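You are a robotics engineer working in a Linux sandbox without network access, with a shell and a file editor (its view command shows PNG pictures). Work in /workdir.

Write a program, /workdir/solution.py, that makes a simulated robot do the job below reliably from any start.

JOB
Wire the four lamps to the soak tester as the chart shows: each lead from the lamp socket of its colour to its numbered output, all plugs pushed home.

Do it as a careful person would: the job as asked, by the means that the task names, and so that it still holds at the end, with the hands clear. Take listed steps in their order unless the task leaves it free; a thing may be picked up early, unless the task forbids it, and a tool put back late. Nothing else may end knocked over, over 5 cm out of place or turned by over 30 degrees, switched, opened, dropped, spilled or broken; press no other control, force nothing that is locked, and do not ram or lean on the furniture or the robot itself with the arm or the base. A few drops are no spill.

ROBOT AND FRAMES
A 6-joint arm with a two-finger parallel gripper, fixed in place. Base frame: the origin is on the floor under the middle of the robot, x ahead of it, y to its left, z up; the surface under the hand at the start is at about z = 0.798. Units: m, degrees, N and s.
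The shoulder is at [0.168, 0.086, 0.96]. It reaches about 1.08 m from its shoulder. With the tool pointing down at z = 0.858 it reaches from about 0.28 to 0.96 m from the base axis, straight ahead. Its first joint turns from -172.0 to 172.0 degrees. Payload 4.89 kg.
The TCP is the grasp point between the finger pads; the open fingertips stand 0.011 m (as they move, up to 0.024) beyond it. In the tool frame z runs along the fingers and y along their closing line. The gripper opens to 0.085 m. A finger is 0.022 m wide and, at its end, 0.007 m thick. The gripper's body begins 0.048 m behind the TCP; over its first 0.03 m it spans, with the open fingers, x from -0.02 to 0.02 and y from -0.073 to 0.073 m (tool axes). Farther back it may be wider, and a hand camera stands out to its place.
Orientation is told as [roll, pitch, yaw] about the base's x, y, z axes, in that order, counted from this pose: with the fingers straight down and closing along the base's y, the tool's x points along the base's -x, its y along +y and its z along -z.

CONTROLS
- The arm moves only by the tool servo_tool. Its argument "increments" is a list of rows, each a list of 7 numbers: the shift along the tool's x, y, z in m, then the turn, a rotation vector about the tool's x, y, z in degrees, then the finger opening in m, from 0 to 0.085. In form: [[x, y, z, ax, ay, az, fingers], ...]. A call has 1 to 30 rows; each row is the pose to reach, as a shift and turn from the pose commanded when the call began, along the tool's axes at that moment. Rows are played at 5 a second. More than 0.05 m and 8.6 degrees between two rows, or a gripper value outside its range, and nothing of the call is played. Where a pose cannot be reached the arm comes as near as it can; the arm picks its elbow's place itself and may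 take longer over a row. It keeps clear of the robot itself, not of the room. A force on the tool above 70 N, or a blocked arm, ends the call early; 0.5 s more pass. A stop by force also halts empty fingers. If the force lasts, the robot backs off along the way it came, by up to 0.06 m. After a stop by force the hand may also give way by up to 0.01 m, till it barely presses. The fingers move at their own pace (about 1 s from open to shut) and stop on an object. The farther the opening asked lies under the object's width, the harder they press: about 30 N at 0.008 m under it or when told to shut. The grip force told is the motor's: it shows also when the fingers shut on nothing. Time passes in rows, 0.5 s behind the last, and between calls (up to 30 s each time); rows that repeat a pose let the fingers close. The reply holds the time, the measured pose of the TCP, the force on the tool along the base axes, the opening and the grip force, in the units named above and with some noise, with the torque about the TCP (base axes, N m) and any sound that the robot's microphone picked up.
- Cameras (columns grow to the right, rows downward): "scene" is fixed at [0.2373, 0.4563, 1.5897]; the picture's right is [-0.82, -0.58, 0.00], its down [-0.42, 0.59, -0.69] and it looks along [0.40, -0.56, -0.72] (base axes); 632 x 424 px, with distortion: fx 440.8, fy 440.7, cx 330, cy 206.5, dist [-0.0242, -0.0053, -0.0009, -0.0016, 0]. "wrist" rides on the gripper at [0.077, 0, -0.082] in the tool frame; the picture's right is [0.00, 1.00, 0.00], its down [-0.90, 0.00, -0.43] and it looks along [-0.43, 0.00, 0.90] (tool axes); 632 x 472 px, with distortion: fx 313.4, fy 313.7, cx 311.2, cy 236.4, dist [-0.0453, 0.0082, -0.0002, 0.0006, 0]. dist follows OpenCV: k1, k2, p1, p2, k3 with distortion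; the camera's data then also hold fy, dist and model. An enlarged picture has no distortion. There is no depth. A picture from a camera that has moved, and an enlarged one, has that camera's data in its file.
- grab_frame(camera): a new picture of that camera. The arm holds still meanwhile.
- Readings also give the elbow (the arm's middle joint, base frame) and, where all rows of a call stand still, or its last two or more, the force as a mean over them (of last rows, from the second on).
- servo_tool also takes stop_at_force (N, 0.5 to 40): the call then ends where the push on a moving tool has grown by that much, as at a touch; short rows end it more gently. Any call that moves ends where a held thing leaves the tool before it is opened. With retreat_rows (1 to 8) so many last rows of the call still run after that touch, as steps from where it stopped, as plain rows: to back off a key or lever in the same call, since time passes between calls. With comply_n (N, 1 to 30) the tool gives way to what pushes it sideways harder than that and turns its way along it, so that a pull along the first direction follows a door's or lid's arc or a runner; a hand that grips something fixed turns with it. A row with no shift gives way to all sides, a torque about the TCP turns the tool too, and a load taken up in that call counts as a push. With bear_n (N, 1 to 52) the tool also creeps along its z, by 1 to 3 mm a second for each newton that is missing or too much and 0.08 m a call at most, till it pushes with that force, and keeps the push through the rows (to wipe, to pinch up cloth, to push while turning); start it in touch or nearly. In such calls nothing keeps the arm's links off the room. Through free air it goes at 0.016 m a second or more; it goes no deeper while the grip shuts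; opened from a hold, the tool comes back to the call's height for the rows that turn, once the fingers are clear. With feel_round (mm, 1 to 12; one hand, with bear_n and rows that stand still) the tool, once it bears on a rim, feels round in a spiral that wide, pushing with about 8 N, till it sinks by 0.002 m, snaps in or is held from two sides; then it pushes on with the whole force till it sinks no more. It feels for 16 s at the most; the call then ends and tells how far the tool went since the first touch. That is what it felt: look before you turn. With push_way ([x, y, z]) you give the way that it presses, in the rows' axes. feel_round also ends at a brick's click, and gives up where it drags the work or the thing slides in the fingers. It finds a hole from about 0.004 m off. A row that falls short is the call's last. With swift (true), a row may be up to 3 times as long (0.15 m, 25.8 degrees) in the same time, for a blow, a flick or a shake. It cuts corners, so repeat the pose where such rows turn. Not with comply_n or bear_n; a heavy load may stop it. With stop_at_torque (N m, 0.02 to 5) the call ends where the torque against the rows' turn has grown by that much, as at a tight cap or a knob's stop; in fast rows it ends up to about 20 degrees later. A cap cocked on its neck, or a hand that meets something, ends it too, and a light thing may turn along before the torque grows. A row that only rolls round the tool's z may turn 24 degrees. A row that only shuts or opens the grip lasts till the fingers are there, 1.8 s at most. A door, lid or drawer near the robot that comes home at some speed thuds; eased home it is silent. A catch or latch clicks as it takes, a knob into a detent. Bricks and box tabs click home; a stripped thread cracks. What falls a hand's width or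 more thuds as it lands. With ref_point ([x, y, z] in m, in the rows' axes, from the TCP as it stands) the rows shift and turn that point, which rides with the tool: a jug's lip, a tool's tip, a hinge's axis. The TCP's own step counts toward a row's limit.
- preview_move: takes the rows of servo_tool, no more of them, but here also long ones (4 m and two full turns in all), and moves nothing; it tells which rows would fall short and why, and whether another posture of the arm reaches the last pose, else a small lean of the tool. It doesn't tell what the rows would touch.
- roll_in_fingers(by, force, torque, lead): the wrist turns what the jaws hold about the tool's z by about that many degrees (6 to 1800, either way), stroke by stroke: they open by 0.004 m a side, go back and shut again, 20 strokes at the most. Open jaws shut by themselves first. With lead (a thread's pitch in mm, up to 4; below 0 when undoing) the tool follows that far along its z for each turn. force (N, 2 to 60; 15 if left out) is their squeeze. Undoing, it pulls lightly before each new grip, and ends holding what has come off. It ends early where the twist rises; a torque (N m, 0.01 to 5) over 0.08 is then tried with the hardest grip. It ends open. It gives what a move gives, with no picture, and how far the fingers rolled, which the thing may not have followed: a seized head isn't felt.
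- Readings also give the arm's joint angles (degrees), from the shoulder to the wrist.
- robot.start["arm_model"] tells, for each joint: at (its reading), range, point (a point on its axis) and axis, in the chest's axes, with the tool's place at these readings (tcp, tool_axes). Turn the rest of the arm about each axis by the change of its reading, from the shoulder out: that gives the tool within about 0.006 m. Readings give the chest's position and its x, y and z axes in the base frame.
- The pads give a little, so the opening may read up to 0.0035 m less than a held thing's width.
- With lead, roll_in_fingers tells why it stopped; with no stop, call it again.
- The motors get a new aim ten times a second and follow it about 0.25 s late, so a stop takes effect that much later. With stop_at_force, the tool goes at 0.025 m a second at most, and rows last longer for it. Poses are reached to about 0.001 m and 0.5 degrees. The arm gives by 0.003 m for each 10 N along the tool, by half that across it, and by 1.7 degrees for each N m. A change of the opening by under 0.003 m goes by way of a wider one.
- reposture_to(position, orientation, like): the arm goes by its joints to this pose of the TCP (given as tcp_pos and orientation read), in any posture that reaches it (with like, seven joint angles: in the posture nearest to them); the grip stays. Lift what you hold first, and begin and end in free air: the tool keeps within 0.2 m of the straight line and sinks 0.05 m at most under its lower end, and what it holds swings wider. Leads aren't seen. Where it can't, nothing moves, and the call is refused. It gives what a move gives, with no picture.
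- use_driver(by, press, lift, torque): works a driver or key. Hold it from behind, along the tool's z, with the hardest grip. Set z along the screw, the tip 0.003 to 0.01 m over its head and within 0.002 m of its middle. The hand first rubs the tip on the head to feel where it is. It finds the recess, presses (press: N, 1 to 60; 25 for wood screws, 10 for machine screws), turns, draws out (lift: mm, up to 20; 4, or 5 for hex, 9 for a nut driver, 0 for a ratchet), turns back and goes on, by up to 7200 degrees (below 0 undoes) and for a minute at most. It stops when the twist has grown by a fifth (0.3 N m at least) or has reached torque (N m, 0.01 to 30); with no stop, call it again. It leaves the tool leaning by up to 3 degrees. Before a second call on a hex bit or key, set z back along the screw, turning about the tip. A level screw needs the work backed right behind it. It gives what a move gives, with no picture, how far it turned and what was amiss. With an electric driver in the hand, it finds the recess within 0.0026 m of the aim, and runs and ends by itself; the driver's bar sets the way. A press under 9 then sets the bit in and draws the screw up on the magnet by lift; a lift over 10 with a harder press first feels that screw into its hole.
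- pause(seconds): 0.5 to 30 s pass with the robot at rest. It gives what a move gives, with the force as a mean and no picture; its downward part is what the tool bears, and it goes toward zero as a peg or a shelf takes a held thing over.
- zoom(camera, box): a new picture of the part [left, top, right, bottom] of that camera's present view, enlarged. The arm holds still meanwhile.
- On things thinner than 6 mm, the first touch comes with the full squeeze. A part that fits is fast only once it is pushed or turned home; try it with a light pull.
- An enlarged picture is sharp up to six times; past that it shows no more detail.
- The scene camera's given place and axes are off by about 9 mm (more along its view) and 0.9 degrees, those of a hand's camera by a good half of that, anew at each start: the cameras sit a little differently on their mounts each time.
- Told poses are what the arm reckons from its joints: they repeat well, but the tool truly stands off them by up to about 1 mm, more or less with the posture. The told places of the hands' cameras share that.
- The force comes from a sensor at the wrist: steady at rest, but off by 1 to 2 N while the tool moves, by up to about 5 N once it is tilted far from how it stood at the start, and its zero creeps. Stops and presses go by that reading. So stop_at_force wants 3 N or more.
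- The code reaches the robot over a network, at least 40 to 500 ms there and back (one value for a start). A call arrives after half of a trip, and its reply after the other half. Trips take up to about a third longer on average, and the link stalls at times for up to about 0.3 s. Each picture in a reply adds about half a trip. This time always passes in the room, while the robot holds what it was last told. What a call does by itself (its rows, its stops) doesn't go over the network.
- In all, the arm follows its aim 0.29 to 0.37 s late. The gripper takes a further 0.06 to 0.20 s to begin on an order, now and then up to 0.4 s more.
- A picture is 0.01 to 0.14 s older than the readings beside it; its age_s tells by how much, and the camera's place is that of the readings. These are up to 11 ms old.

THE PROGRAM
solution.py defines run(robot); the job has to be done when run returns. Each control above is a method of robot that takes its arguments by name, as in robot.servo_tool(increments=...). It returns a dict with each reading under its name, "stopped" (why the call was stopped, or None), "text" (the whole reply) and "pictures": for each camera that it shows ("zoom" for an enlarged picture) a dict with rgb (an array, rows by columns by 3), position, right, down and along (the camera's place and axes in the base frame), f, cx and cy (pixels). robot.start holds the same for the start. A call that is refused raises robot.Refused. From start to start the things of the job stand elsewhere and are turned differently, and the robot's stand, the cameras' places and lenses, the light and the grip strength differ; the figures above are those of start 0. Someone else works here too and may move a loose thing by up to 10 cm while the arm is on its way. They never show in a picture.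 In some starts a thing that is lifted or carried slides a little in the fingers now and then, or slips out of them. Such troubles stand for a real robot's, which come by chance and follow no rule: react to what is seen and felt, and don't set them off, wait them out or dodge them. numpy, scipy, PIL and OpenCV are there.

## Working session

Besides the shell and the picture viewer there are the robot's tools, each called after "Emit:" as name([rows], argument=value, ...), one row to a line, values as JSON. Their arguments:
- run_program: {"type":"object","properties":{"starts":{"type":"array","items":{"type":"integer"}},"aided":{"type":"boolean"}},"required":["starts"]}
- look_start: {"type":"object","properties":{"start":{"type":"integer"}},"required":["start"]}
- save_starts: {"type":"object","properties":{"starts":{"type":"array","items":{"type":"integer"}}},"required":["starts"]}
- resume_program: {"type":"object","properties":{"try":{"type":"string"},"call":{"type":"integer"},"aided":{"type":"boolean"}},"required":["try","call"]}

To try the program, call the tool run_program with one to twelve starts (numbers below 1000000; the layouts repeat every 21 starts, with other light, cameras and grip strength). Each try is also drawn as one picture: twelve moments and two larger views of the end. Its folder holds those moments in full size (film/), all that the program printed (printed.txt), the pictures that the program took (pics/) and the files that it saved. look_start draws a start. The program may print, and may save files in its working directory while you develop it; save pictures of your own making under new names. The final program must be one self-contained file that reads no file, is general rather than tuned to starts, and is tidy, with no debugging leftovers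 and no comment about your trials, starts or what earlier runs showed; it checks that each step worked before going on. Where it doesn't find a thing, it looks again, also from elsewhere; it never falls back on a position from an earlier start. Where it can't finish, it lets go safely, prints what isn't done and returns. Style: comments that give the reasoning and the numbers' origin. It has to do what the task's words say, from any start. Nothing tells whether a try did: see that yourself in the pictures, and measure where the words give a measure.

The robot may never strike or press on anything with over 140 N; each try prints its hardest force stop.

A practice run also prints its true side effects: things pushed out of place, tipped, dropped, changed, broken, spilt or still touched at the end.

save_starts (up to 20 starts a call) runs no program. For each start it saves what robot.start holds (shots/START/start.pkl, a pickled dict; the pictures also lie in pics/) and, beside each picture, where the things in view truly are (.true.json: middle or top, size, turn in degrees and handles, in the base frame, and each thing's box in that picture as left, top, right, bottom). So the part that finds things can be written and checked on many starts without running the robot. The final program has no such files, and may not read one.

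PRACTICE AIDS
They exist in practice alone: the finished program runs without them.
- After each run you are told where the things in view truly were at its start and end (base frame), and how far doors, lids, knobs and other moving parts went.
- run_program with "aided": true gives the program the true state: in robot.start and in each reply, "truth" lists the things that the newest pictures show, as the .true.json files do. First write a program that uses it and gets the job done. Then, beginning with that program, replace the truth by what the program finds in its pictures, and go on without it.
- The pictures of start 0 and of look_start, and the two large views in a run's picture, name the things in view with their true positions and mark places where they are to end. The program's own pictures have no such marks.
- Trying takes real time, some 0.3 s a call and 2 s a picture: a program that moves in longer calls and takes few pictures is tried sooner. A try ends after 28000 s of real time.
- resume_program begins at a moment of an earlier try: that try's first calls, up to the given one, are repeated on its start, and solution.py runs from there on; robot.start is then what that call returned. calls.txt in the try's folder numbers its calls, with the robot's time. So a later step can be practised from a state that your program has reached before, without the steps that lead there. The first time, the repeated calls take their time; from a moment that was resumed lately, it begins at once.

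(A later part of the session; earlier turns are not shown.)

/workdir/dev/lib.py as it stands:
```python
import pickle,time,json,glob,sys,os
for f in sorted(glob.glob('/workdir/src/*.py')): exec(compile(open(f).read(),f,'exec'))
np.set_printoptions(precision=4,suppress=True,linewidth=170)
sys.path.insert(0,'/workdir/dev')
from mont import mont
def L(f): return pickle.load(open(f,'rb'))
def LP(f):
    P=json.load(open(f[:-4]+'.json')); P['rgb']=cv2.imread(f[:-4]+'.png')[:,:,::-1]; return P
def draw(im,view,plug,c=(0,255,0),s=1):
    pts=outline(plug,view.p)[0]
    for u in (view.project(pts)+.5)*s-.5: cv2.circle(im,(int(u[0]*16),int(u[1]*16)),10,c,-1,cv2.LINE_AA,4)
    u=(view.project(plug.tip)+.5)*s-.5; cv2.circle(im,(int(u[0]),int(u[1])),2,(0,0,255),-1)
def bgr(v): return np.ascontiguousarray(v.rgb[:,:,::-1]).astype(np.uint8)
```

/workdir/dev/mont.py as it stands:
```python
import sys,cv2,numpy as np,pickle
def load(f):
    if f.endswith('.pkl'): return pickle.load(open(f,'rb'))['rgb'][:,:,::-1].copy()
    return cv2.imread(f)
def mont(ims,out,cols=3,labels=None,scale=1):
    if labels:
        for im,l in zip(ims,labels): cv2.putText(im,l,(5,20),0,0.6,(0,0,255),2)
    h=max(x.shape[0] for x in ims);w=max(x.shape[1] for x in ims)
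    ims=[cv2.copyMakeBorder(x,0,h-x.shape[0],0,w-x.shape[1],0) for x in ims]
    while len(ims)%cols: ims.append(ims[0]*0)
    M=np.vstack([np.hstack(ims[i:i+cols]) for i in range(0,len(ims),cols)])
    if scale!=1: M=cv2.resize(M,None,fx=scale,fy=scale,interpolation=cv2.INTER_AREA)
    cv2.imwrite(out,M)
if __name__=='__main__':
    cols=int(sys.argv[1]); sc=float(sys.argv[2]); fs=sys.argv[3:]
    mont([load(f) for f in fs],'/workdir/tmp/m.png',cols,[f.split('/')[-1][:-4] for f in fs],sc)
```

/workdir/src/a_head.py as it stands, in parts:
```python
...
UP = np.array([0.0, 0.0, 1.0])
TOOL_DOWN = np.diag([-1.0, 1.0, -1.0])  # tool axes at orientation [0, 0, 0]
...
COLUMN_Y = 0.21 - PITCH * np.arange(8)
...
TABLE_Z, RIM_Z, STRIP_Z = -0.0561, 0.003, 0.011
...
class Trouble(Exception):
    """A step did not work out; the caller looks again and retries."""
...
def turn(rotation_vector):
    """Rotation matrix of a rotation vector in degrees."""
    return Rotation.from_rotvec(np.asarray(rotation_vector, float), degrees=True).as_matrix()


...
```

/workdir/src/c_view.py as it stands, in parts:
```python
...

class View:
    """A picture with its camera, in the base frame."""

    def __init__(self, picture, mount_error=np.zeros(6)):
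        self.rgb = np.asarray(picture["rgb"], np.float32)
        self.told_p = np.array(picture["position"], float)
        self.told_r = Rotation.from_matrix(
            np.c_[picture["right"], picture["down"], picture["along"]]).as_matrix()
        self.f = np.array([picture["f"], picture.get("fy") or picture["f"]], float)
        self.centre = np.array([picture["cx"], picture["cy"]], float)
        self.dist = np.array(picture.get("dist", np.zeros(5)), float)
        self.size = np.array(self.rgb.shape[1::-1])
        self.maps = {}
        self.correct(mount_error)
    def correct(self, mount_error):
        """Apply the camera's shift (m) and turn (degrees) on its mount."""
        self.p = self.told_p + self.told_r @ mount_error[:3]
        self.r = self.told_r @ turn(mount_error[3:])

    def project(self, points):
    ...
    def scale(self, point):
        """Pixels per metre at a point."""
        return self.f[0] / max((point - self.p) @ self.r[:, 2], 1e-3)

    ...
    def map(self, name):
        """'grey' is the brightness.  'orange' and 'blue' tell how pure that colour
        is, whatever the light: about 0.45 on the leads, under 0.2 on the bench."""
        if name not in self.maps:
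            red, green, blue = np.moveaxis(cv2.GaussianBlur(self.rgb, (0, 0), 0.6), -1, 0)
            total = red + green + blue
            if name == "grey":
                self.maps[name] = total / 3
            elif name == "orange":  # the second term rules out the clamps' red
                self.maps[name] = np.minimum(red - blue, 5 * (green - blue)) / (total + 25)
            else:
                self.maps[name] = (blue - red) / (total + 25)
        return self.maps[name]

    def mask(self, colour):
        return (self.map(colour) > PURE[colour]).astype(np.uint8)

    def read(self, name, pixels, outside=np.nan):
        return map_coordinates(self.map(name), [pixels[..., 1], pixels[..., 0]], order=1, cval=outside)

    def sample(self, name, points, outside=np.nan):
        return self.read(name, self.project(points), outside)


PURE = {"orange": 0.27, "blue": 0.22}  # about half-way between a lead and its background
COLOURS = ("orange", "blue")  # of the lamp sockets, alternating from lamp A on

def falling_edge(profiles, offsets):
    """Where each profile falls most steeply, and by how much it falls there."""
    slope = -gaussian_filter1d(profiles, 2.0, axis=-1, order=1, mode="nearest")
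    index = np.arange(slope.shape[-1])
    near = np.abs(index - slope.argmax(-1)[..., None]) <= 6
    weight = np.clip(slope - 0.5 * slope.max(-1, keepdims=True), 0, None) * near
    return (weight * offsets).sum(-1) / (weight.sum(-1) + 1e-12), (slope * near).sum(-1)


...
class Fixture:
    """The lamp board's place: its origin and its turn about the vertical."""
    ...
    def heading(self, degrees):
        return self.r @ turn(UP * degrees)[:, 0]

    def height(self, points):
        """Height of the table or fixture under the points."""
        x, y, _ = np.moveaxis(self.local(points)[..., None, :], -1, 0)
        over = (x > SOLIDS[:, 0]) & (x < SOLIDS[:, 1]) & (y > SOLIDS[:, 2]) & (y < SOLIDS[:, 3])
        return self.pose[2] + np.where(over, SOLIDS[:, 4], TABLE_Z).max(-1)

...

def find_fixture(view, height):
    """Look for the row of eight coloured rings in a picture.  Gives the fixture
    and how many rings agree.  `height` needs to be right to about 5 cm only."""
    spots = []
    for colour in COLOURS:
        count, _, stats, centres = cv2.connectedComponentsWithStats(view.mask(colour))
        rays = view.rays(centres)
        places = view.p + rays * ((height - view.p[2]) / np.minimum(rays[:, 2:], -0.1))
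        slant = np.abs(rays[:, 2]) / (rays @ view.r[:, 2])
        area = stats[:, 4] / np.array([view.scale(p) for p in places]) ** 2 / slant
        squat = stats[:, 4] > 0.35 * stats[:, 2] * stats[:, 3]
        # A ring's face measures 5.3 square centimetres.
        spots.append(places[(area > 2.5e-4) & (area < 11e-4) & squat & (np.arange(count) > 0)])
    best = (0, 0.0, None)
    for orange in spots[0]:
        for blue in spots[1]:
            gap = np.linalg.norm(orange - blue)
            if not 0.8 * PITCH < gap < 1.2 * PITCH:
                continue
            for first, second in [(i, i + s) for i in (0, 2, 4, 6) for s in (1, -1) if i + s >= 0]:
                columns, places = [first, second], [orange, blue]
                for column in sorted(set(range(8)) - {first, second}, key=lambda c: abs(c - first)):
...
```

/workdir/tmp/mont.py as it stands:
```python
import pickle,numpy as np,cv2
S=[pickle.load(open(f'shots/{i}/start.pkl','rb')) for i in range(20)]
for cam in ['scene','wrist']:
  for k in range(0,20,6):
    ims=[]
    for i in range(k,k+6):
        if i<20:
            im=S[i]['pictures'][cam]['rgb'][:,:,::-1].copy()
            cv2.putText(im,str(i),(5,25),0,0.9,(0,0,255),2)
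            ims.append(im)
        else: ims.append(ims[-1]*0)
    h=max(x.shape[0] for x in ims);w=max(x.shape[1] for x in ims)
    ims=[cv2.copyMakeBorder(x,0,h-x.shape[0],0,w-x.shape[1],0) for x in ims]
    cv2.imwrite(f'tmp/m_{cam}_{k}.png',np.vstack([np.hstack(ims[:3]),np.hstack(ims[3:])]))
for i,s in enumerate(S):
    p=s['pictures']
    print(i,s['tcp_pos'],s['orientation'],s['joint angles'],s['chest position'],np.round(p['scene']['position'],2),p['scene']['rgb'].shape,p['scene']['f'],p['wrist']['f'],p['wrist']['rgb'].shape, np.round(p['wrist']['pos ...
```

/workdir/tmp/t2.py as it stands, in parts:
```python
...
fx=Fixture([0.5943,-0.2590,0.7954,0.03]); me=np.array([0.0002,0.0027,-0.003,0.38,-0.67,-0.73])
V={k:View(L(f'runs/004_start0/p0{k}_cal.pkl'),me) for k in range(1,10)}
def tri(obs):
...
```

View /workdir/tmp/m.png

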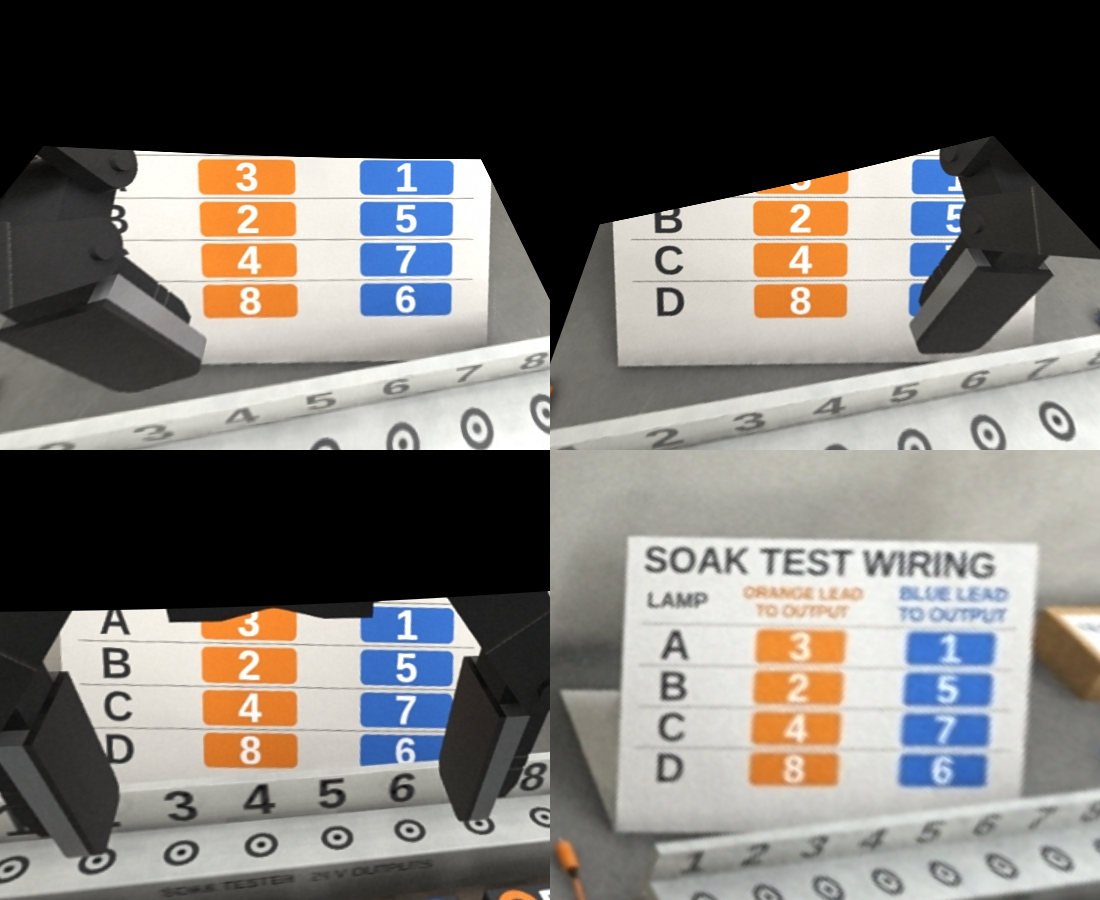

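```bash
cd /workdir && cat > tmp/t3.py <<'EOF'
exec(open('dev/lib.py').read())
ims=[]
for i in range(20):
    s=L(f'shots/{i}/start.pkl'); h=0.798
    out=[]
    for cam in ('scene','wrist'):
        v=View(s['pictures'][cam]); f,n=find_fixture(v,h); out.append((n,None if f is None else f.pose))
    print(i,out,s['tcp_pos'],s['orientation'])
    v=View(s['pictures']['scene']); f=out[1][1] if out[1][1] is not None else out[0][1]
    if f is None: f=[.6,0,.8,0]
    c=v.project(Fixture(f).at([0,0,0])); im=bgr(v); m=im.copy(); m[v.mask('orange')>0]=(0,255,255); m[v.mask('blue')>0]=(255,255,0)
    x0=int(np.clip(c[0]-110,0,412)); y0=int(np.clip(c[1]-90,0,244))
    ims.append(cv2.resize(m[y0:y0+180,x0:x0+220],None,fx=1.8,fy=1.8,interpolation=cv2.INTER_NEAREST))
mont(ims,'tmp/m.png',5,[str(i) for i in range(20)])
EOF
python3 tmp/t3.py
```

```text
0 [(0, None), (6, array([ 0.5951, -0.2542,  0.7959, -0.7098]))] [0.5165, -0.3536, 1.0471] [0.0, 0.0, 0.0]
1 [(8, array([ 0.6358, -0.1232,  0.776 , -0.0203])), (8, array([ 0.643 , -0.1051,  0.7924,  0.2739]))] [0.5374, -0.0177, 1.0754] [0.0, 0.0, 0.0]
2 [(0, None), (6, array([ 0.5903, -0.1116,  0.802 , -0.2736]))] [0.5585, 0.1158, 1.031] [0.0, 0.0, -0.1]
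3 [(8, array([ 0.5263, -0.1602,  0.7885,  0.2296])), (5, array([ 0.5462, -0.156 ,  0.7978, -0.1574]))] [0.5652, 0.0142, 1.0233] [0.0, 0.0, 0.0]
4 [(8, array([ 0.543 , -0.1632,  0.7808,  0.6816])), (4, array([ 0.5387, -0.1566,  0.7928,  0.0651]))] [0.5552, 0.073, 1.042] [-0.1, 0.0, 0.1]
5 [(7, array([ 0.7238, -0.205 ,  0.8173, -0.7889])), (6, array([ 0.7016, -0.3305,  0.7896,  0.2562]))] [0.4326, -0.2514, 1.0261] [0.0, -0.1, 0.0]
6 [(6, array([ 0.6826, -0.055 ,  0.8019, -0.0918])), (5, array([ 0.6873, -0.0598,  0.7949,  0.1026]))] [0.396, -0.1697, 1.0558] [0.0, 0.1, 0.1]
7 [(0, None), (6, array([ 0.5921, -0.2272,  0.7936,  0.479 ]))] [0.4502, -0.4299, 1.0819] [0.1, 0.0, 0.0]
8 [(0, None), (7, array([ 0.5896, -0.2092,  0.7952,  1.7397]))] [0.3491, -0.3897, 1.0898] [0.0, 0.0, 0.0]
9 [(0, None), (8, array([  0.3796,  -0.5307,   0.7914, -44.6992]))] [0.1602, -0.4924, 1.0421] [0.0, 0.0, 0.0]
10 [(0, None), (5, array([ 0.624 ,  0.1546,  0.788 , 45.5371]))] [0.5952, -0.0419, 1.0259] [0.0, 0.0, 0.0]
11 [(0, None), (7, array([ 0.6437, -0.2064,  0.7949,  0.3184]))] [0.389, -0.3182, 1.1246] [0.0, -0.1, 0.0]
12 [(0, None), (8, array([ 0.5954, -0.1671,  0.7999,  0.1659]))] [0.5374, -0.0877, 1.0335] [0.0, 0.0, 0.0]
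13 [(0, None), (8, array([ 0.5662,  0.2719,  0.7921, 44.6651]))] [0.4384, 0.2557, 1.0949] [0.0, 0.0, 0.0]
14 [(0, None), (6, array([ 0.5457, -0.1111,  0.7927, -0.8972]))] [0.5279, -0.3527, 1.0515] [0.0, 0.0, 0.0]
15 [(0, None), (8, array([ 0.6379, -0.2103,  0.8011, -0.2595]))] [0.6041, -0.1514, 1.0954] [0.0, 0.0, 0.0]
16 [(0, None), (0, None)] [-0.133, -0.7642, 1.0873] [0.0, 0.0, 0.0]
17 [(8, array([ 0.6374, -0.0599,  0.8045,  0.4262])), (7, array([ 0.6469, -0.0615,  0.791 ,  0.348 ]))] [0.5668, 0.1511, 1.0335] [0.0, 0.0, -0.1]
18 [(0, None), (6, array([ 0.5881, -0.1585,  0.7914,  0.2412]))] [0.3716, -0.2327, 1.049] [-0.1, 0.0, 0.1]
19 [(8, array([ 0.6368, -0.1938,  0.8006,  0.1969])), (4, array([ 0.6444, -0.096 ,  0.804 ,  0.1895]))] [0.5386, 0.1544, 1.0351] [0.1, 0.0, 0.0]
```

View /workdir/tmp/m.png

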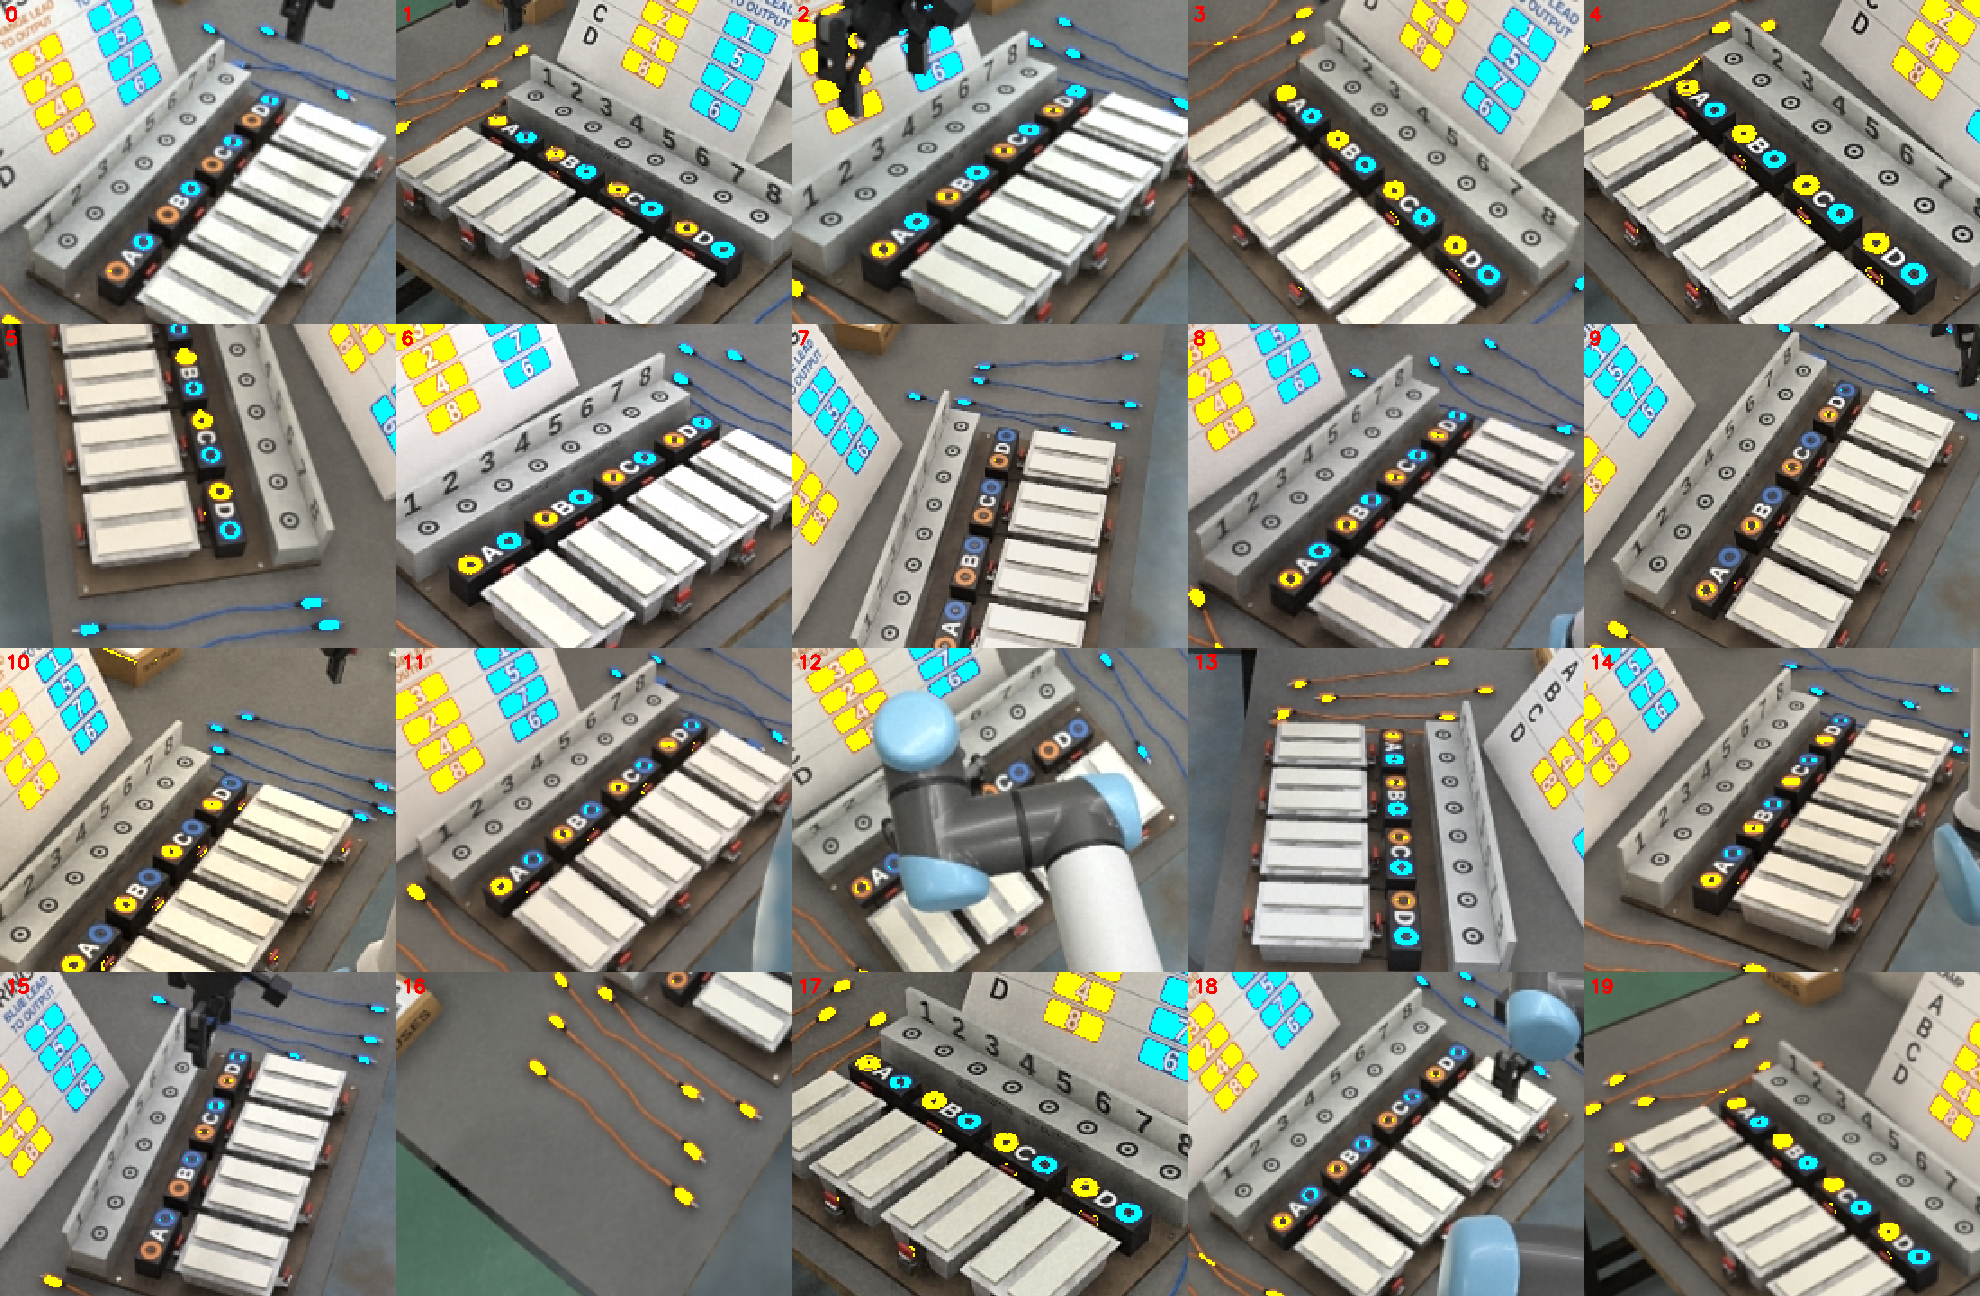

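```bash
cd /workdir && cat > tmp/t4.py <<'EOF'
exec(open('dev/lib.py').read())
for i in range(20):
    s=L(f'shots/{i}/start.pkl'); row=[]
    for cam in ('wrist','scene'):
        rgb=s['pictures'][cam]['rgb'].astype(np.float32); b=cv2.GaussianBlur(rgb,(0,0),1.5).reshape(-1,3)
        g=b.mean(1); ok=(g>70)&(b.max(1)<245)&(np.ptp(b,axis=1)<0.25*g)
        w=np.median(b[ok]/g[ok,None],axis=0)
        v=View(dict(s['pictures'][cam],rgb=rgb/w))
        v0=View(s['pictures'][cam])
        row.append((w,)+tuple(round(float(np.percentile(x.map(c),99.9)),2) for c in COLOURS for x in (v0,v)))
    print(i,*row)
EOF
python3 tmp/t4.py;  python3 dev/mont.py 4 0.75 $(for i in 0 1 2 3 5 7 9 10 12 13 16 19; do ls shots/$i/pics/*wrist*.png; done)
```

```text
0 (array([1.0182, 1.0064, 0.9744], dtype=float32), 0.42, 0.41, 0.36, 0.37) (array([1.0148, 1.0137, 0.9728], dtype=float32), 0.41, 0.41, 0.35, 0.37)
1 (array([1.0303, 1.0109, 0.959 ], dtype=float32), 0.45, 0.43, 0.36, 0.38) (array([1.0188, 1.0119, 0.9714], dtype=float32), 0.42, 0.42, 0.36, 0.38)
2 (array([1.0622, 1.0063, 0.9318], dtype=float32), 0.45, 0.43, 0.35, 0.38) (array([1.0037, 1.0182, 0.9794], dtype=float32), 0.42, 0.42, 0.31, 0.32)
3 (array([1.0557, 1.0081, 0.9371], dtype=float32), 0.46, 0.44, 0.35, 0.38) (array([1.0359, 1.0133, 0.9529], dtype=float32), 0.44, 0.42, 0.35, 0.37)
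4 (array([1.0698, 1.0113, 0.919 ], dtype=float32), 0.46, 0.43, 0.34, 0.38) (array([1.0345, 1.0116, 0.9554], dtype=float32), 0.45, 0.43, 0.36, 0.38)
5 (array([1.0276, 1.0053, 0.972 ], dtype=float32), 0.45, 0.43, 0.34, 0.36) (array([1.046 , 1.0136, 0.9456], dtype=float32), 0.44, 0.42, 0.34, 0.37)
6 (array([0.9961, 1.0094, 1.0004], dtype=float32), 0.43, 0.43, 0.36, 0.36) (array([1.0202, 1.0027, 0.9799], dtype=float32), 0.43, 0.42, 0.36, 0.37)
7 (array([1.039 , 1.0095, 0.954 ], dtype=float32), 0.34, 0.31, 0.35, 0.37) (array([1.0505, 1.0116, 0.9425], dtype=float32), 0.44, 0.42, 0.33, 0.36)
8 (array([0.9771, 1.011 , 1.0162], dtype=float32), 0.42, 0.43, 0.38, 0.37) (array([1.0326, 1.0018, 0.9677], dtype=float32), 0.43, 0.41, 0.35, 0.37)
9 (array([1.0533, 1.01  , 0.9387], dtype=float32), 0.45, 0.43, 0.33, 0.37) (array([1.0504, 1.0136, 0.9404], dtype=float32), 0.45, 0.42, 0.34, 0.37)
10 (array([1.0316, 1.0107, 0.9614], dtype=float32), 0.45, 0.43, 0.35, 0.37) (array([1.0847, 1.0184, 0.8976], dtype=float32), 0.45, 0.42, 0.31, 0.36)
11 (array([1.0589, 1.0044, 0.9383], dtype=float32), 0.46, 0.43, 0.33, 0.36) (array([1.0595, 1.0069, 0.9357], dtype=float32), 0.45, 0.42, 0.34, 0.37)
12 (array([1.0638, 1.0084, 0.9299], dtype=float32), 0.48, 0.45, 0.35, 0.39) (array([1.0265, 1.0182, 0.9591], dtype=float32), 0.44, 0.42, 0.35, 0.37)
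13 (array([1.0229, 1.0039, 0.9748], dtype=float32), 0.44, 0.43, 0.36, 0.37) (array([1.0023, 1.0056, 0.997 ], dtype=float32), 0.41, 0.41, 0.37, 0.37)
14 (array([1.0194, 1.0076, 0.9729], dtype=float32), 0.44, 0.43, 0.36, 0.38) (array([1.0591, 1.0128, 0.9316], dtype=float32), 0.45, 0.42, 0.33, 0.36)
15 (array([1.0584, 1.001 , 0.9418], dtype=float32), 0.46, 0.43, 0.35, 0.38) (array([1.0202, 1.0057, 0.9798], dtype=float32), 0.43, 0.42, 0.36, 0.37)
16 (array([1.0045, 1.0101, 0.9871], dtype=float32), 0.26, 0.26, 0.37, 0.37) (array([1.0145, 1.0136, 0.9764], dtype=float32), 0.42, 0.41, 0.35, 0.36)
17 (array([1.0488, 1.0045, 0.9471], dtype=float32), 0.46, 0.43, 0.28, 0.31) (array([1.0386, 1.0156, 0.9477], dtype=float32), 0.45, 0.43, 0.35, 0.38)
18 (array([1.0222, 1.0129, 0.9696], dtype=float32), 0.44, 0.43, 0.35, 0.37) (array([1.0256, 1.0148, 0.9632], dtype=float32), 0.43, 0.42, 0.35, 0.37)
19 (array([1.0123, 1.0262, 0.9624], dtype=float32), 0.43, 0.42, 0.28, 0.29) (array([1.0454, 1.0133, 0.942 ], dtype=float32), 0.44, 0.42, 0.35, 0.38)
```

View /workdir/tmp/m.png

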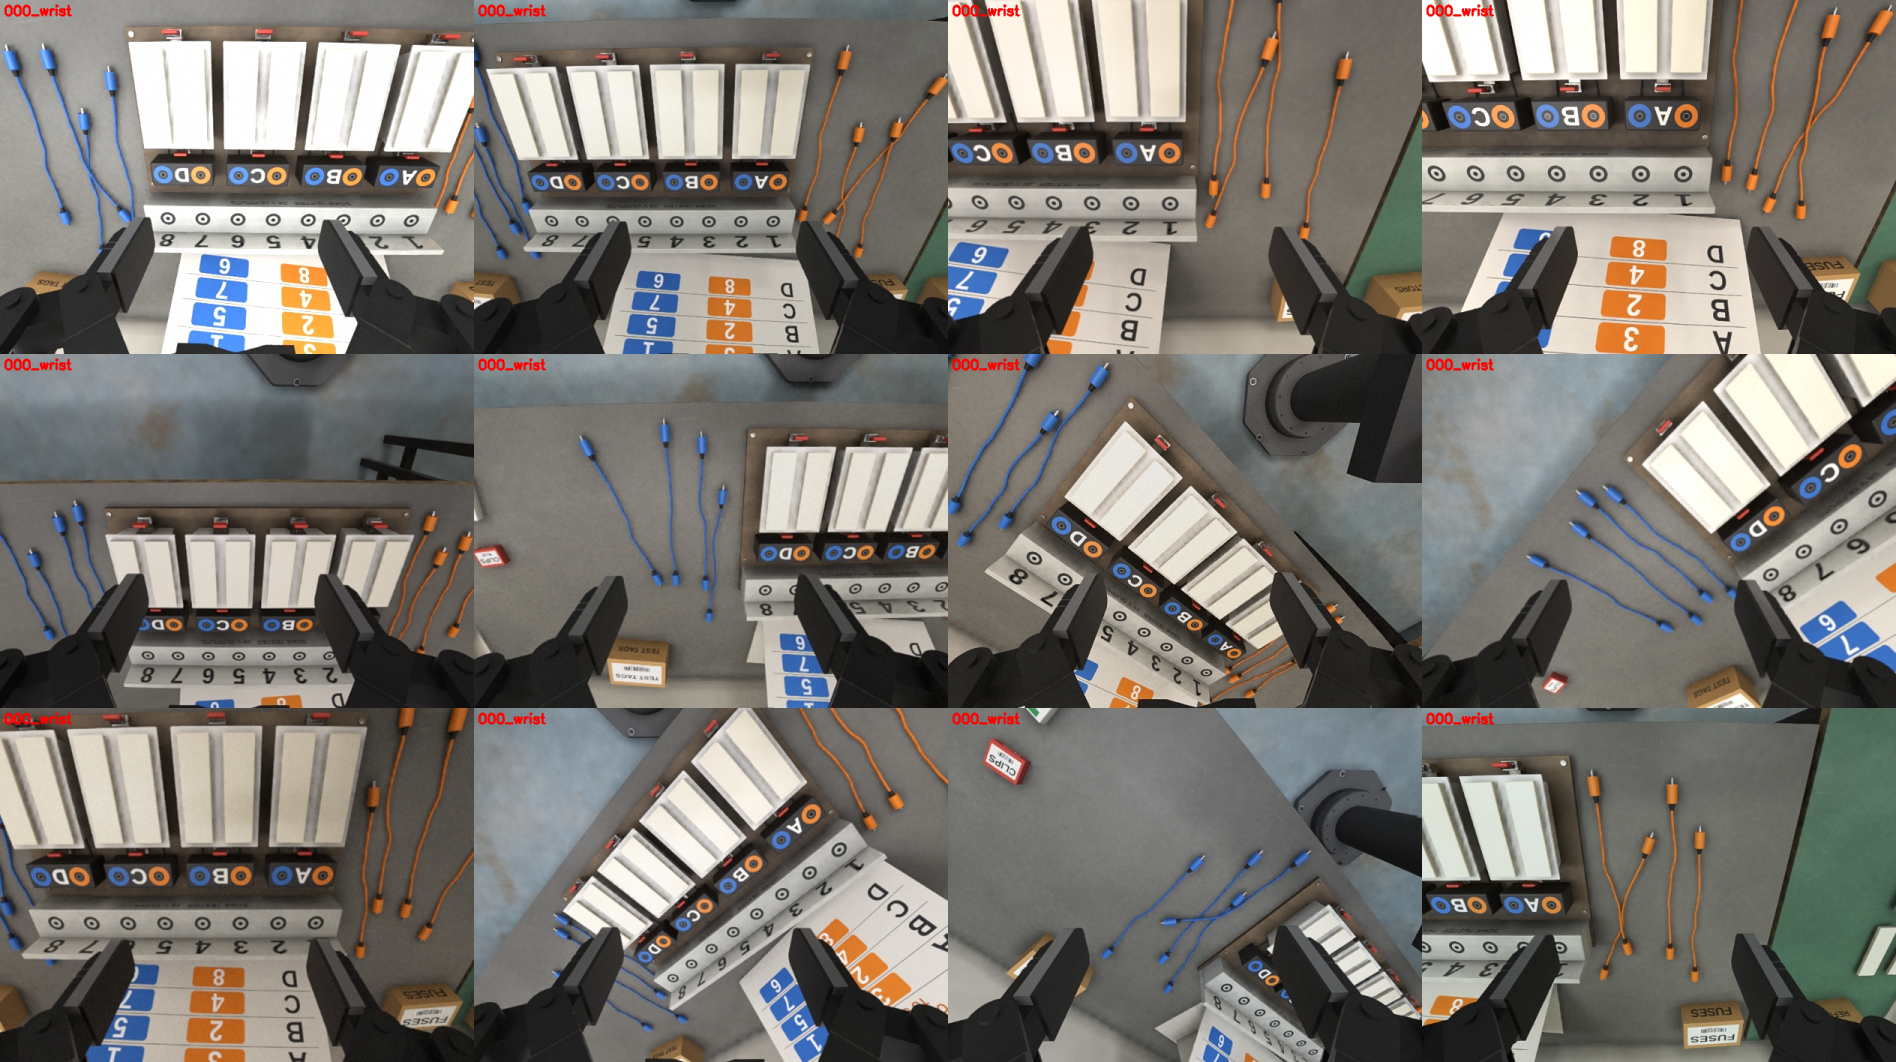

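```bash
cd /workdir && python3 - <<'EOF'
s=open('src/c_view.py').read()
s=s.replace('''class View:
    """A picture with its camera, in the base frame."""

    def __init__(self, picture, mount_error=np.zeros(6)):
        self.rgb = np.asarray(picture["rgb"], np.float32)
''','''def colour_cast(picture):
    """A camera's tint, from the greys that make up most of the room."""
    pixels = cv2.GaussianBlur(np.asarray(picture["rgb"], np.float32), (0, 0), 1.5).reshape(-1, 3)
    grey = pixels.mean(1)
    plain = (grey > 70) & (pixels.max(1) < 245) & (np.ptp(pixels, axis=1) < 0.25 * grey)
    return np.median(pixels[plain] / grey[plain, None], axis=0) if plain.any() else np.ones(3)


class View:
    """A picture with its camera, in the base frame."""

    def __init__(self, picture, cast=np.ones(3), mount_error=np.zeros(6)):
        self.rgb = (np.asarray(picture["rgb"]) / cast).astype(np.float32)
''')
s=s.replace('''is, whatever the light: about 0.45 on the leads, under 0.2 on the bench."""''','''is, whatever the light: about 0.4 on the leads, under 0.1 on the bench."""''')
s=s.replace('''    def mask(self, colour):
        return (self.map(colour) > PURE[colour]).astype(np.uint8)
''','''    def mask(self, colour, strictness=1.0):
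        return (self.map(colour) > strictness * PURE[colour]).astype(np.uint8)
''')
s=s.replace('''PURE = {"orange": 0.27, "blue": 0.22}''','''PURE = {"orange": 0.24, "blue": 0.21}''')
s=s.replace('''def falling_edge(''','''class Camera:
    """The hand camera."""

    def __init__(self, robot, arm):
        self.robot, self.arm = robot, arm
        picture = robot.start["pictures"]["wrist"]
        self.cast, self.mount_error = colour_cast(picture), np.zeros(6)
        self.lens = View(picture)  # moved into tool axes, it tells where things will appear
        self.lens.told_p, self.lens.told_r = arm.r.T @ (self.lens.p - arm.p), arm.r.T @ self.lens.r
        self.lens.correct(self.mount_error)

    def look(self):
        return View(self.robot.grab_frame(camera="wrist")["pictures"]["wrist"], self.cast, self.mount_error)

    def zoom(self, point, radius):
        """An enlarged picture that shows at least this far round a point."""
        self.lens.correct(self.mount_error)
        local, size = self.arm.r.T @ (point - self.arm.p), self.lens.size
        share = np.clip(2 * radius * self.lens.scale(local) / size[1], 1 / 6, 1)  # sharp up to six times
        corner = np.clip(self.lens.project(local) - share * size / 2, 0, (1 - share) * size)
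        reply = self.robot.zoom(camera="wrist", box=[int(v) for v in (*corner, *(corner + share * size))])
        return View(reply["pictures"]["zoom"], self.cast, self.mount_error)

    def pose_for(self, target, heading, slant, distance):
        """The tool pose that looks at a target along a heading, `slant` degrees off the
        vertical.  It appears 15 degrees above the picture's middle, clear of the fingers."""
        side = np.cross(UP, heading)
        rot = turn(side * (10.5 - slant)) @ np.c_[heading, side, UP] @ TOOL_DOWN
        eye = target + distance * turn(-side * slant) @ UP
        return eye - rot @ self.lens.p, rot


def falling_edge(''')
old=s[s.index("    spots = []\n    for colour in COLOURS:\n        count, _, stats, centres"):s.index("    best = (0, 0.0, None)")]
s=s.replace(old,"    spots = [ring_spots(view, colour, height) for colour in COLOURS]\n")
s=s.replace('''def find_fixture(view, height):''','''def ring_spots(view, colour, height):
    """Where patches the size of a lamp socket's ring lie, taken to be at this height."""
    spots = [np.full(3, np.inf)]
    for strictness in (1.0, 0.7, 0.45):  # glare and blur make some rings pale
        _, _, stats, centres = cv2.connectedComponentsWithStats(view.mask(colour, strictness))
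        for (_, _, width, tall, pixels), ray in zip(stats[1:], view.rays(centres)[1:]):
            place = view.p + ray * (height - view.p[2]) / min(ray[2], -0.1)
            area = pixels / view.scale(place) ** 2 * (ray @ view.r[:, 2]) / max(-ray[2], 0.1)
            # A ring's face measures 5.3 square centimetres.
            if (2.5e-4 < area < 12e-4 and pixels > 0.35 * width * tall
                    and np.linalg.norm(spots - place, axis=1).min() > 0.012):
                spots.append(place)
    return np.array(spots[1:]).reshape(-1, 3)


def find_fixture(view, height):''')
open('src/c_view.py','w').write(s)
EOF
cat > src/e_chart.py <<'EOF'


# ---------------------------------------------------------------- the chart

class Chart:
    """The wiring chart: an A3 card that stands on the table and leans back.  Its
    axes run to the right and up the card from the middle of its lower edge."""

    WIDTH, TALL, SLOPE = 0.42, 0.297, 56.0
    # Middles of its coloured fields, triangulated: lamp A orange, lamp A blue, lamp B ...
    FIELDS = np.array([[u, 0.188 - 0.0413 * row, 0] for row in range(4) for u in (-0.027, 0.130)])

    def __init__(self, fixture, pose):
        self.origin = fixture.at([pose[0], pose[1], TABLE_Z])
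        back = fixture.heading(pose[2])
        right = np.cross(back, UP)
        up = turn(right * self.SLOPE) @ back
        self.r = np.c_[right, up, np.cross(right, up)]

    def at(self, local):
        return self.origin + local @ self.r.T

    def distance(self, points):
        """Distance from the card and the room behind it."""
        u, v, front = np.moveaxis((points - self.origin) @ self.r, -1, 0)
        return np.linalg.norm(np.maximum([np.abs(u) - self.WIDTH / 2, v - self.TALL, front], 0), axis=0)


def find_chart(view, fixture):
    """The chart, and the rays to the middles of its eight fields."""
    pixels = np.zeros((8, 2))
    for first, colour in enumerate(COLOURS):
        shapes, _ = cv2.findContours(view.mask(colour, 0.7), cv2.RETR_EXTERNAL, cv2.CHAIN_APPROX_SIMPLE)
        fields = [cv2.moments(cv2.convexHull(shape)) for shape in shapes
                  if cv2.contourArea(shape) > max(150, 0.8 * cv2.contourArea(cv2.convexHull(shape)))]
        fields = sorted(fields, key=lambda m: -m["m00"])[:4]
        if len(fields) < 4:
            raise Trouble("the chart's fields are not all in view")
        middles = np.array([[m["m10"] / m["m00"], m["m01"] / m["m00"]] for m in fields])
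        pixels[first::2] = middles[np.argsort(-view.rays(middles)[:, 2])]
    fit = least_squares(lambda pose: (view.project(Chart(fixture, pose).at(Chart.FIELDS)) - pixels).ravel(),
                        [0.17, 0.0, 0.0], x_scale=[0.01, 0.01, 3.0])
    chart = Chart(fixture, fit.x)
    if np.abs(fit.fun).max() > 0.012 * view.scale(chart.origin):  # under a third of a row
        raise Trouble("the coloured fields in view do not form the chart")
    return chart, view.rays(pixels)


def figure(view, centre, right, up, half_width, half_height):
    """A flat patch of the world as seen from straight ahead, two pixels to the millimetre."""
    u, v = np.meshgrid(np.arange(-half_width, half_width, 5e-4), np.arange(half_height, -half_height, -5e-4))
    patch = view.sample("grey", centre + u[..., None] * right + v[..., None] * up, 0.0)
    return cv2.GaussianBlur(patch.astype(np.float32), (0, 0), 1.2)


def read_chart(chart_view, plate_view, fixture):
    """The chart, and for each lamp socket the tester's socket that it names.  The chart's
    white figures are matched with the black ones on the plate behind the outputs."""
    chart, rays = find_chart(chart_view, fixture)
    right, up, normal = chart.r.T
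    middles = chart_view.p + rays * ((chart.origin - chart_view.p) @ normal / (rays @ normal))[:, None]
    numbers = [figure(plate_view, fixture.at([0.108, y, 0.026]), -fixture.y, UP, 0.022, 0.023) for y in COLUMN_Y]
    match = np.zeros((8, 8))
    for size in (0.8, 0.87, 0.94, 1.01):  # the chart's figures are about a tenth smaller
        for lamp, middle in enumerate(middles):
            written = -figure(chart_view, middle, right * size, up * size, 0.015, 0.0165)
            match[lamp] = np.maximum(match[lamp], [cv2.matchTemplate(number, written, cv2.TM_CCOEFF_NORMED).max()
                                                   for number in numbers])
    _, outputs = linear_sum_assignment(-match)
    if match[range(8), outputs].min() < 0.7 or (match.argmax(1) != outputs).sum() > 1:
        raise Trouble("the chart's figures are not clear")
    return chart, [8 + int(output) for output in outputs]
EOF
cat >> dev/lib.py <<'EOF'
def SV(i,cam):
    P=L(f'shots/{i}/start.pkl')['pictures'][cam]; return View(P,colour_cast(P))
EOF
cat > tmp/t3.py <<'EOF'
exec(open('dev/lib.py').read())
F={}
for i in range(20):
    out=[]; t=time.time()
    for cam in ('scene','wrist'):
        v=SV(i,cam); f,n=find_fixture(v,0.798); out.append((n,None if f is None else f.pose))
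    best=max(out[::-1],key=lambda o:o[0]); F[i]=best[1]
    print(i,out,round(time.time()-t,2))
    v=SV(i,'scene')
    try:
        f=Fixture(out[0][1]); ch,_=find_chart(v,f); print('   chart',f.local(ch.origin),np.degrees(np.arcsin(ch.r[:,0]@f.x)),end=' ');print(read_chart(v,v,f)[1])
    except Exception as e: print('   ',repr(e))
pickle.dump(F,open('tmp/F.pkl','wb'))
for k in range(1,10):
    P=L(f'runs/004_start0/p0{k}_cal.pkl'); v=View(P,colour_cast(P)); f,n=find_fixture(v,.798); print(k,n,f and f.pose)
EOF
python3 tmp/t3.py
```

```text
0 [(8, array([ 0.5966, -0.2653,  0.7614, -0.467 ])), (8, array([ 0.595 , -0.2543,  0.796 , -0.7407]))] 0.13
    Trouble("the chart's fields are not all in view")
1 [(8, array([ 0.6346, -0.1241,  0.7776,  0.0676])), (8, array([ 0.6431, -0.1051,  0.7921,  0.2692]))] 0.13
    Trouble("the chart's fields are not all in view")
2 [(8, array([ 0.5838, -0.1011,  0.8162,  0.6922])), (6, array([ 0.5902, -0.1116,  0.802 , -0.2804]))] 0.12
    Trouble("the chart's fields are not all in view")
3 [(8, array([ 0.5263, -0.1601,  0.7884,  0.2908])), (6, array([ 0.5462, -0.1561,  0.7978, -0.1531]))] 0.12
    Trouble("the chart's fields are not all in view")
4 [(8, array([ 0.5422, -0.1643,  0.7822,  0.6793])), (6, array([ 0.5388, -0.1567,  0.7929,  0.0358]))] 0.12
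    Trouble('the coloured fields in view do not form the chart')
5 [(8, array([ 0.7238, -0.2045,  0.8163, -0.8082])), (6, array([ 0.7015, -0.3305,  0.7899,  0.3034]))] 0.13
    Trouble("the chart's fields are not all in view")
6 [(8, array([ 0.6819, -0.0545,  0.803 , -0.0642])), (6, array([ 0.6959, -0.0602,  0.7881, -0.3873]))] 0.13
    Trouble("the chart's fields are not all in view")
7 [(8, array([ 0.5894, -0.1165,  0.8211,  0.9366])), (6, array([ 0.5921, -0.2272,  0.7936,  0.4503]))] 0.12
    Trouble("the chart's fields are not all in view")
8 [(8, array([ 0.5972, -0.2102,  0.7898, -0.3838])), (7, array([ 0.5897, -0.2091,  0.7953,  1.7206]))] 0.12
    Trouble("the chart's fields are not all in view")
9 [(8, array([  0.3802,  -0.5364,   0.8006, -44.768 ])), (8, array([  0.3795,  -0.5306,   0.7915, -44.7081]))] 0.12
    Trouble('the coloured fields in view do not form the chart')
10 [(8, array([ 0.5344,  0.2382,  0.7877, 44.3009])), (5, array([ 0.6239,  0.1544,  0.7882, 45.5429]))] 0.13
    Trouble("the chart's fields are not all in view")
11 [(8, array([ 0.6446, -0.226 ,  0.8099, -0.4062])), (8, array([ 0.646 , -0.207 ,  0.7921,  0.3149]))] 0.12
    Trouble('the coloured fields in view do not form the chart')
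12 [(4, array([ 0.6463, -0.1624,  0.7476, -1.8464])), (8, array([ 0.5953, -0.1671,  0.7999,  0.151 ]))] 0.12
    Trouble("the chart's fields are not all in view")
13 [(8, array([ 0.575 ,  0.286 ,  0.7679, 44.2322])), (8, array([ 0.5662,  0.2719,  0.792 , 44.6555]))] 0.12
    Trouble("the chart's fields are not all in view")
14 [(8, array([ 0.5445, -0.1053,  0.8338,  0.2769])), (6, array([ 0.5457, -0.1112,  0.7928, -0.8852]))] 0.12
    Trouble("the chart's fields are not all in view")
15 [(8, array([ 0.6367, -0.2006,  0.7891,  0.4171])), (8, array([ 0.6378, -0.2103,  0.8011, -0.2563]))] 0.12
    Trouble("the chart's fields are not all in view")
16 [(8, array([  0.3131,  -0.4647,   0.7887, -44.6355])), (0, None)] 0.11
    Trouble("the chart's fields are not all in view")
17 [(8, array([ 0.6409, -0.0579,  0.8015,  0.1271])), (7, array([ 0.6471, -0.0615,  0.7908,  0.3743]))] 0.12
    Trouble('the coloured fields in view do not form the chart')
18 [(8, array([ 0.6172, -0.1615,  0.7762, -0.4414])), (6, array([ 0.5882, -0.1585,  0.7914,  0.2403]))] 0.12
    Trouble("the chart's fields are not all in view")
19 [(8, array([ 0.6363, -0.1945,  0.8016,  0.2606])), (4, array([ 0.6443, -0.0959,  0.8041,  0.2127]))] 0.12
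    Trouble("the chart's fields are not all in view")
1 8 [ 0.5945 -0.2542  0.7921 -0.6626]
2 8 [ 0.5951 -0.254   0.7927 -0.8252]
3 8 [ 0.5921 -0.2543  0.7907 -0.2965]
4 8 [ 0.5979 -0.2567  0.792  -0.4518]
5 8 [ 0.5984 -0.2593  0.7927 -0.5287]
6 8 [ 0.5896 -0.2582  0.7925 -0.6056]
7 6 [ 0.5927 -0.2557  0.7906 -0.773 ]
8 6 [ 0.595  -0.2559  0.7935 -0.5336]
9 8 [ 0.5983 -0.2542  0.7903 -0.8059]
```

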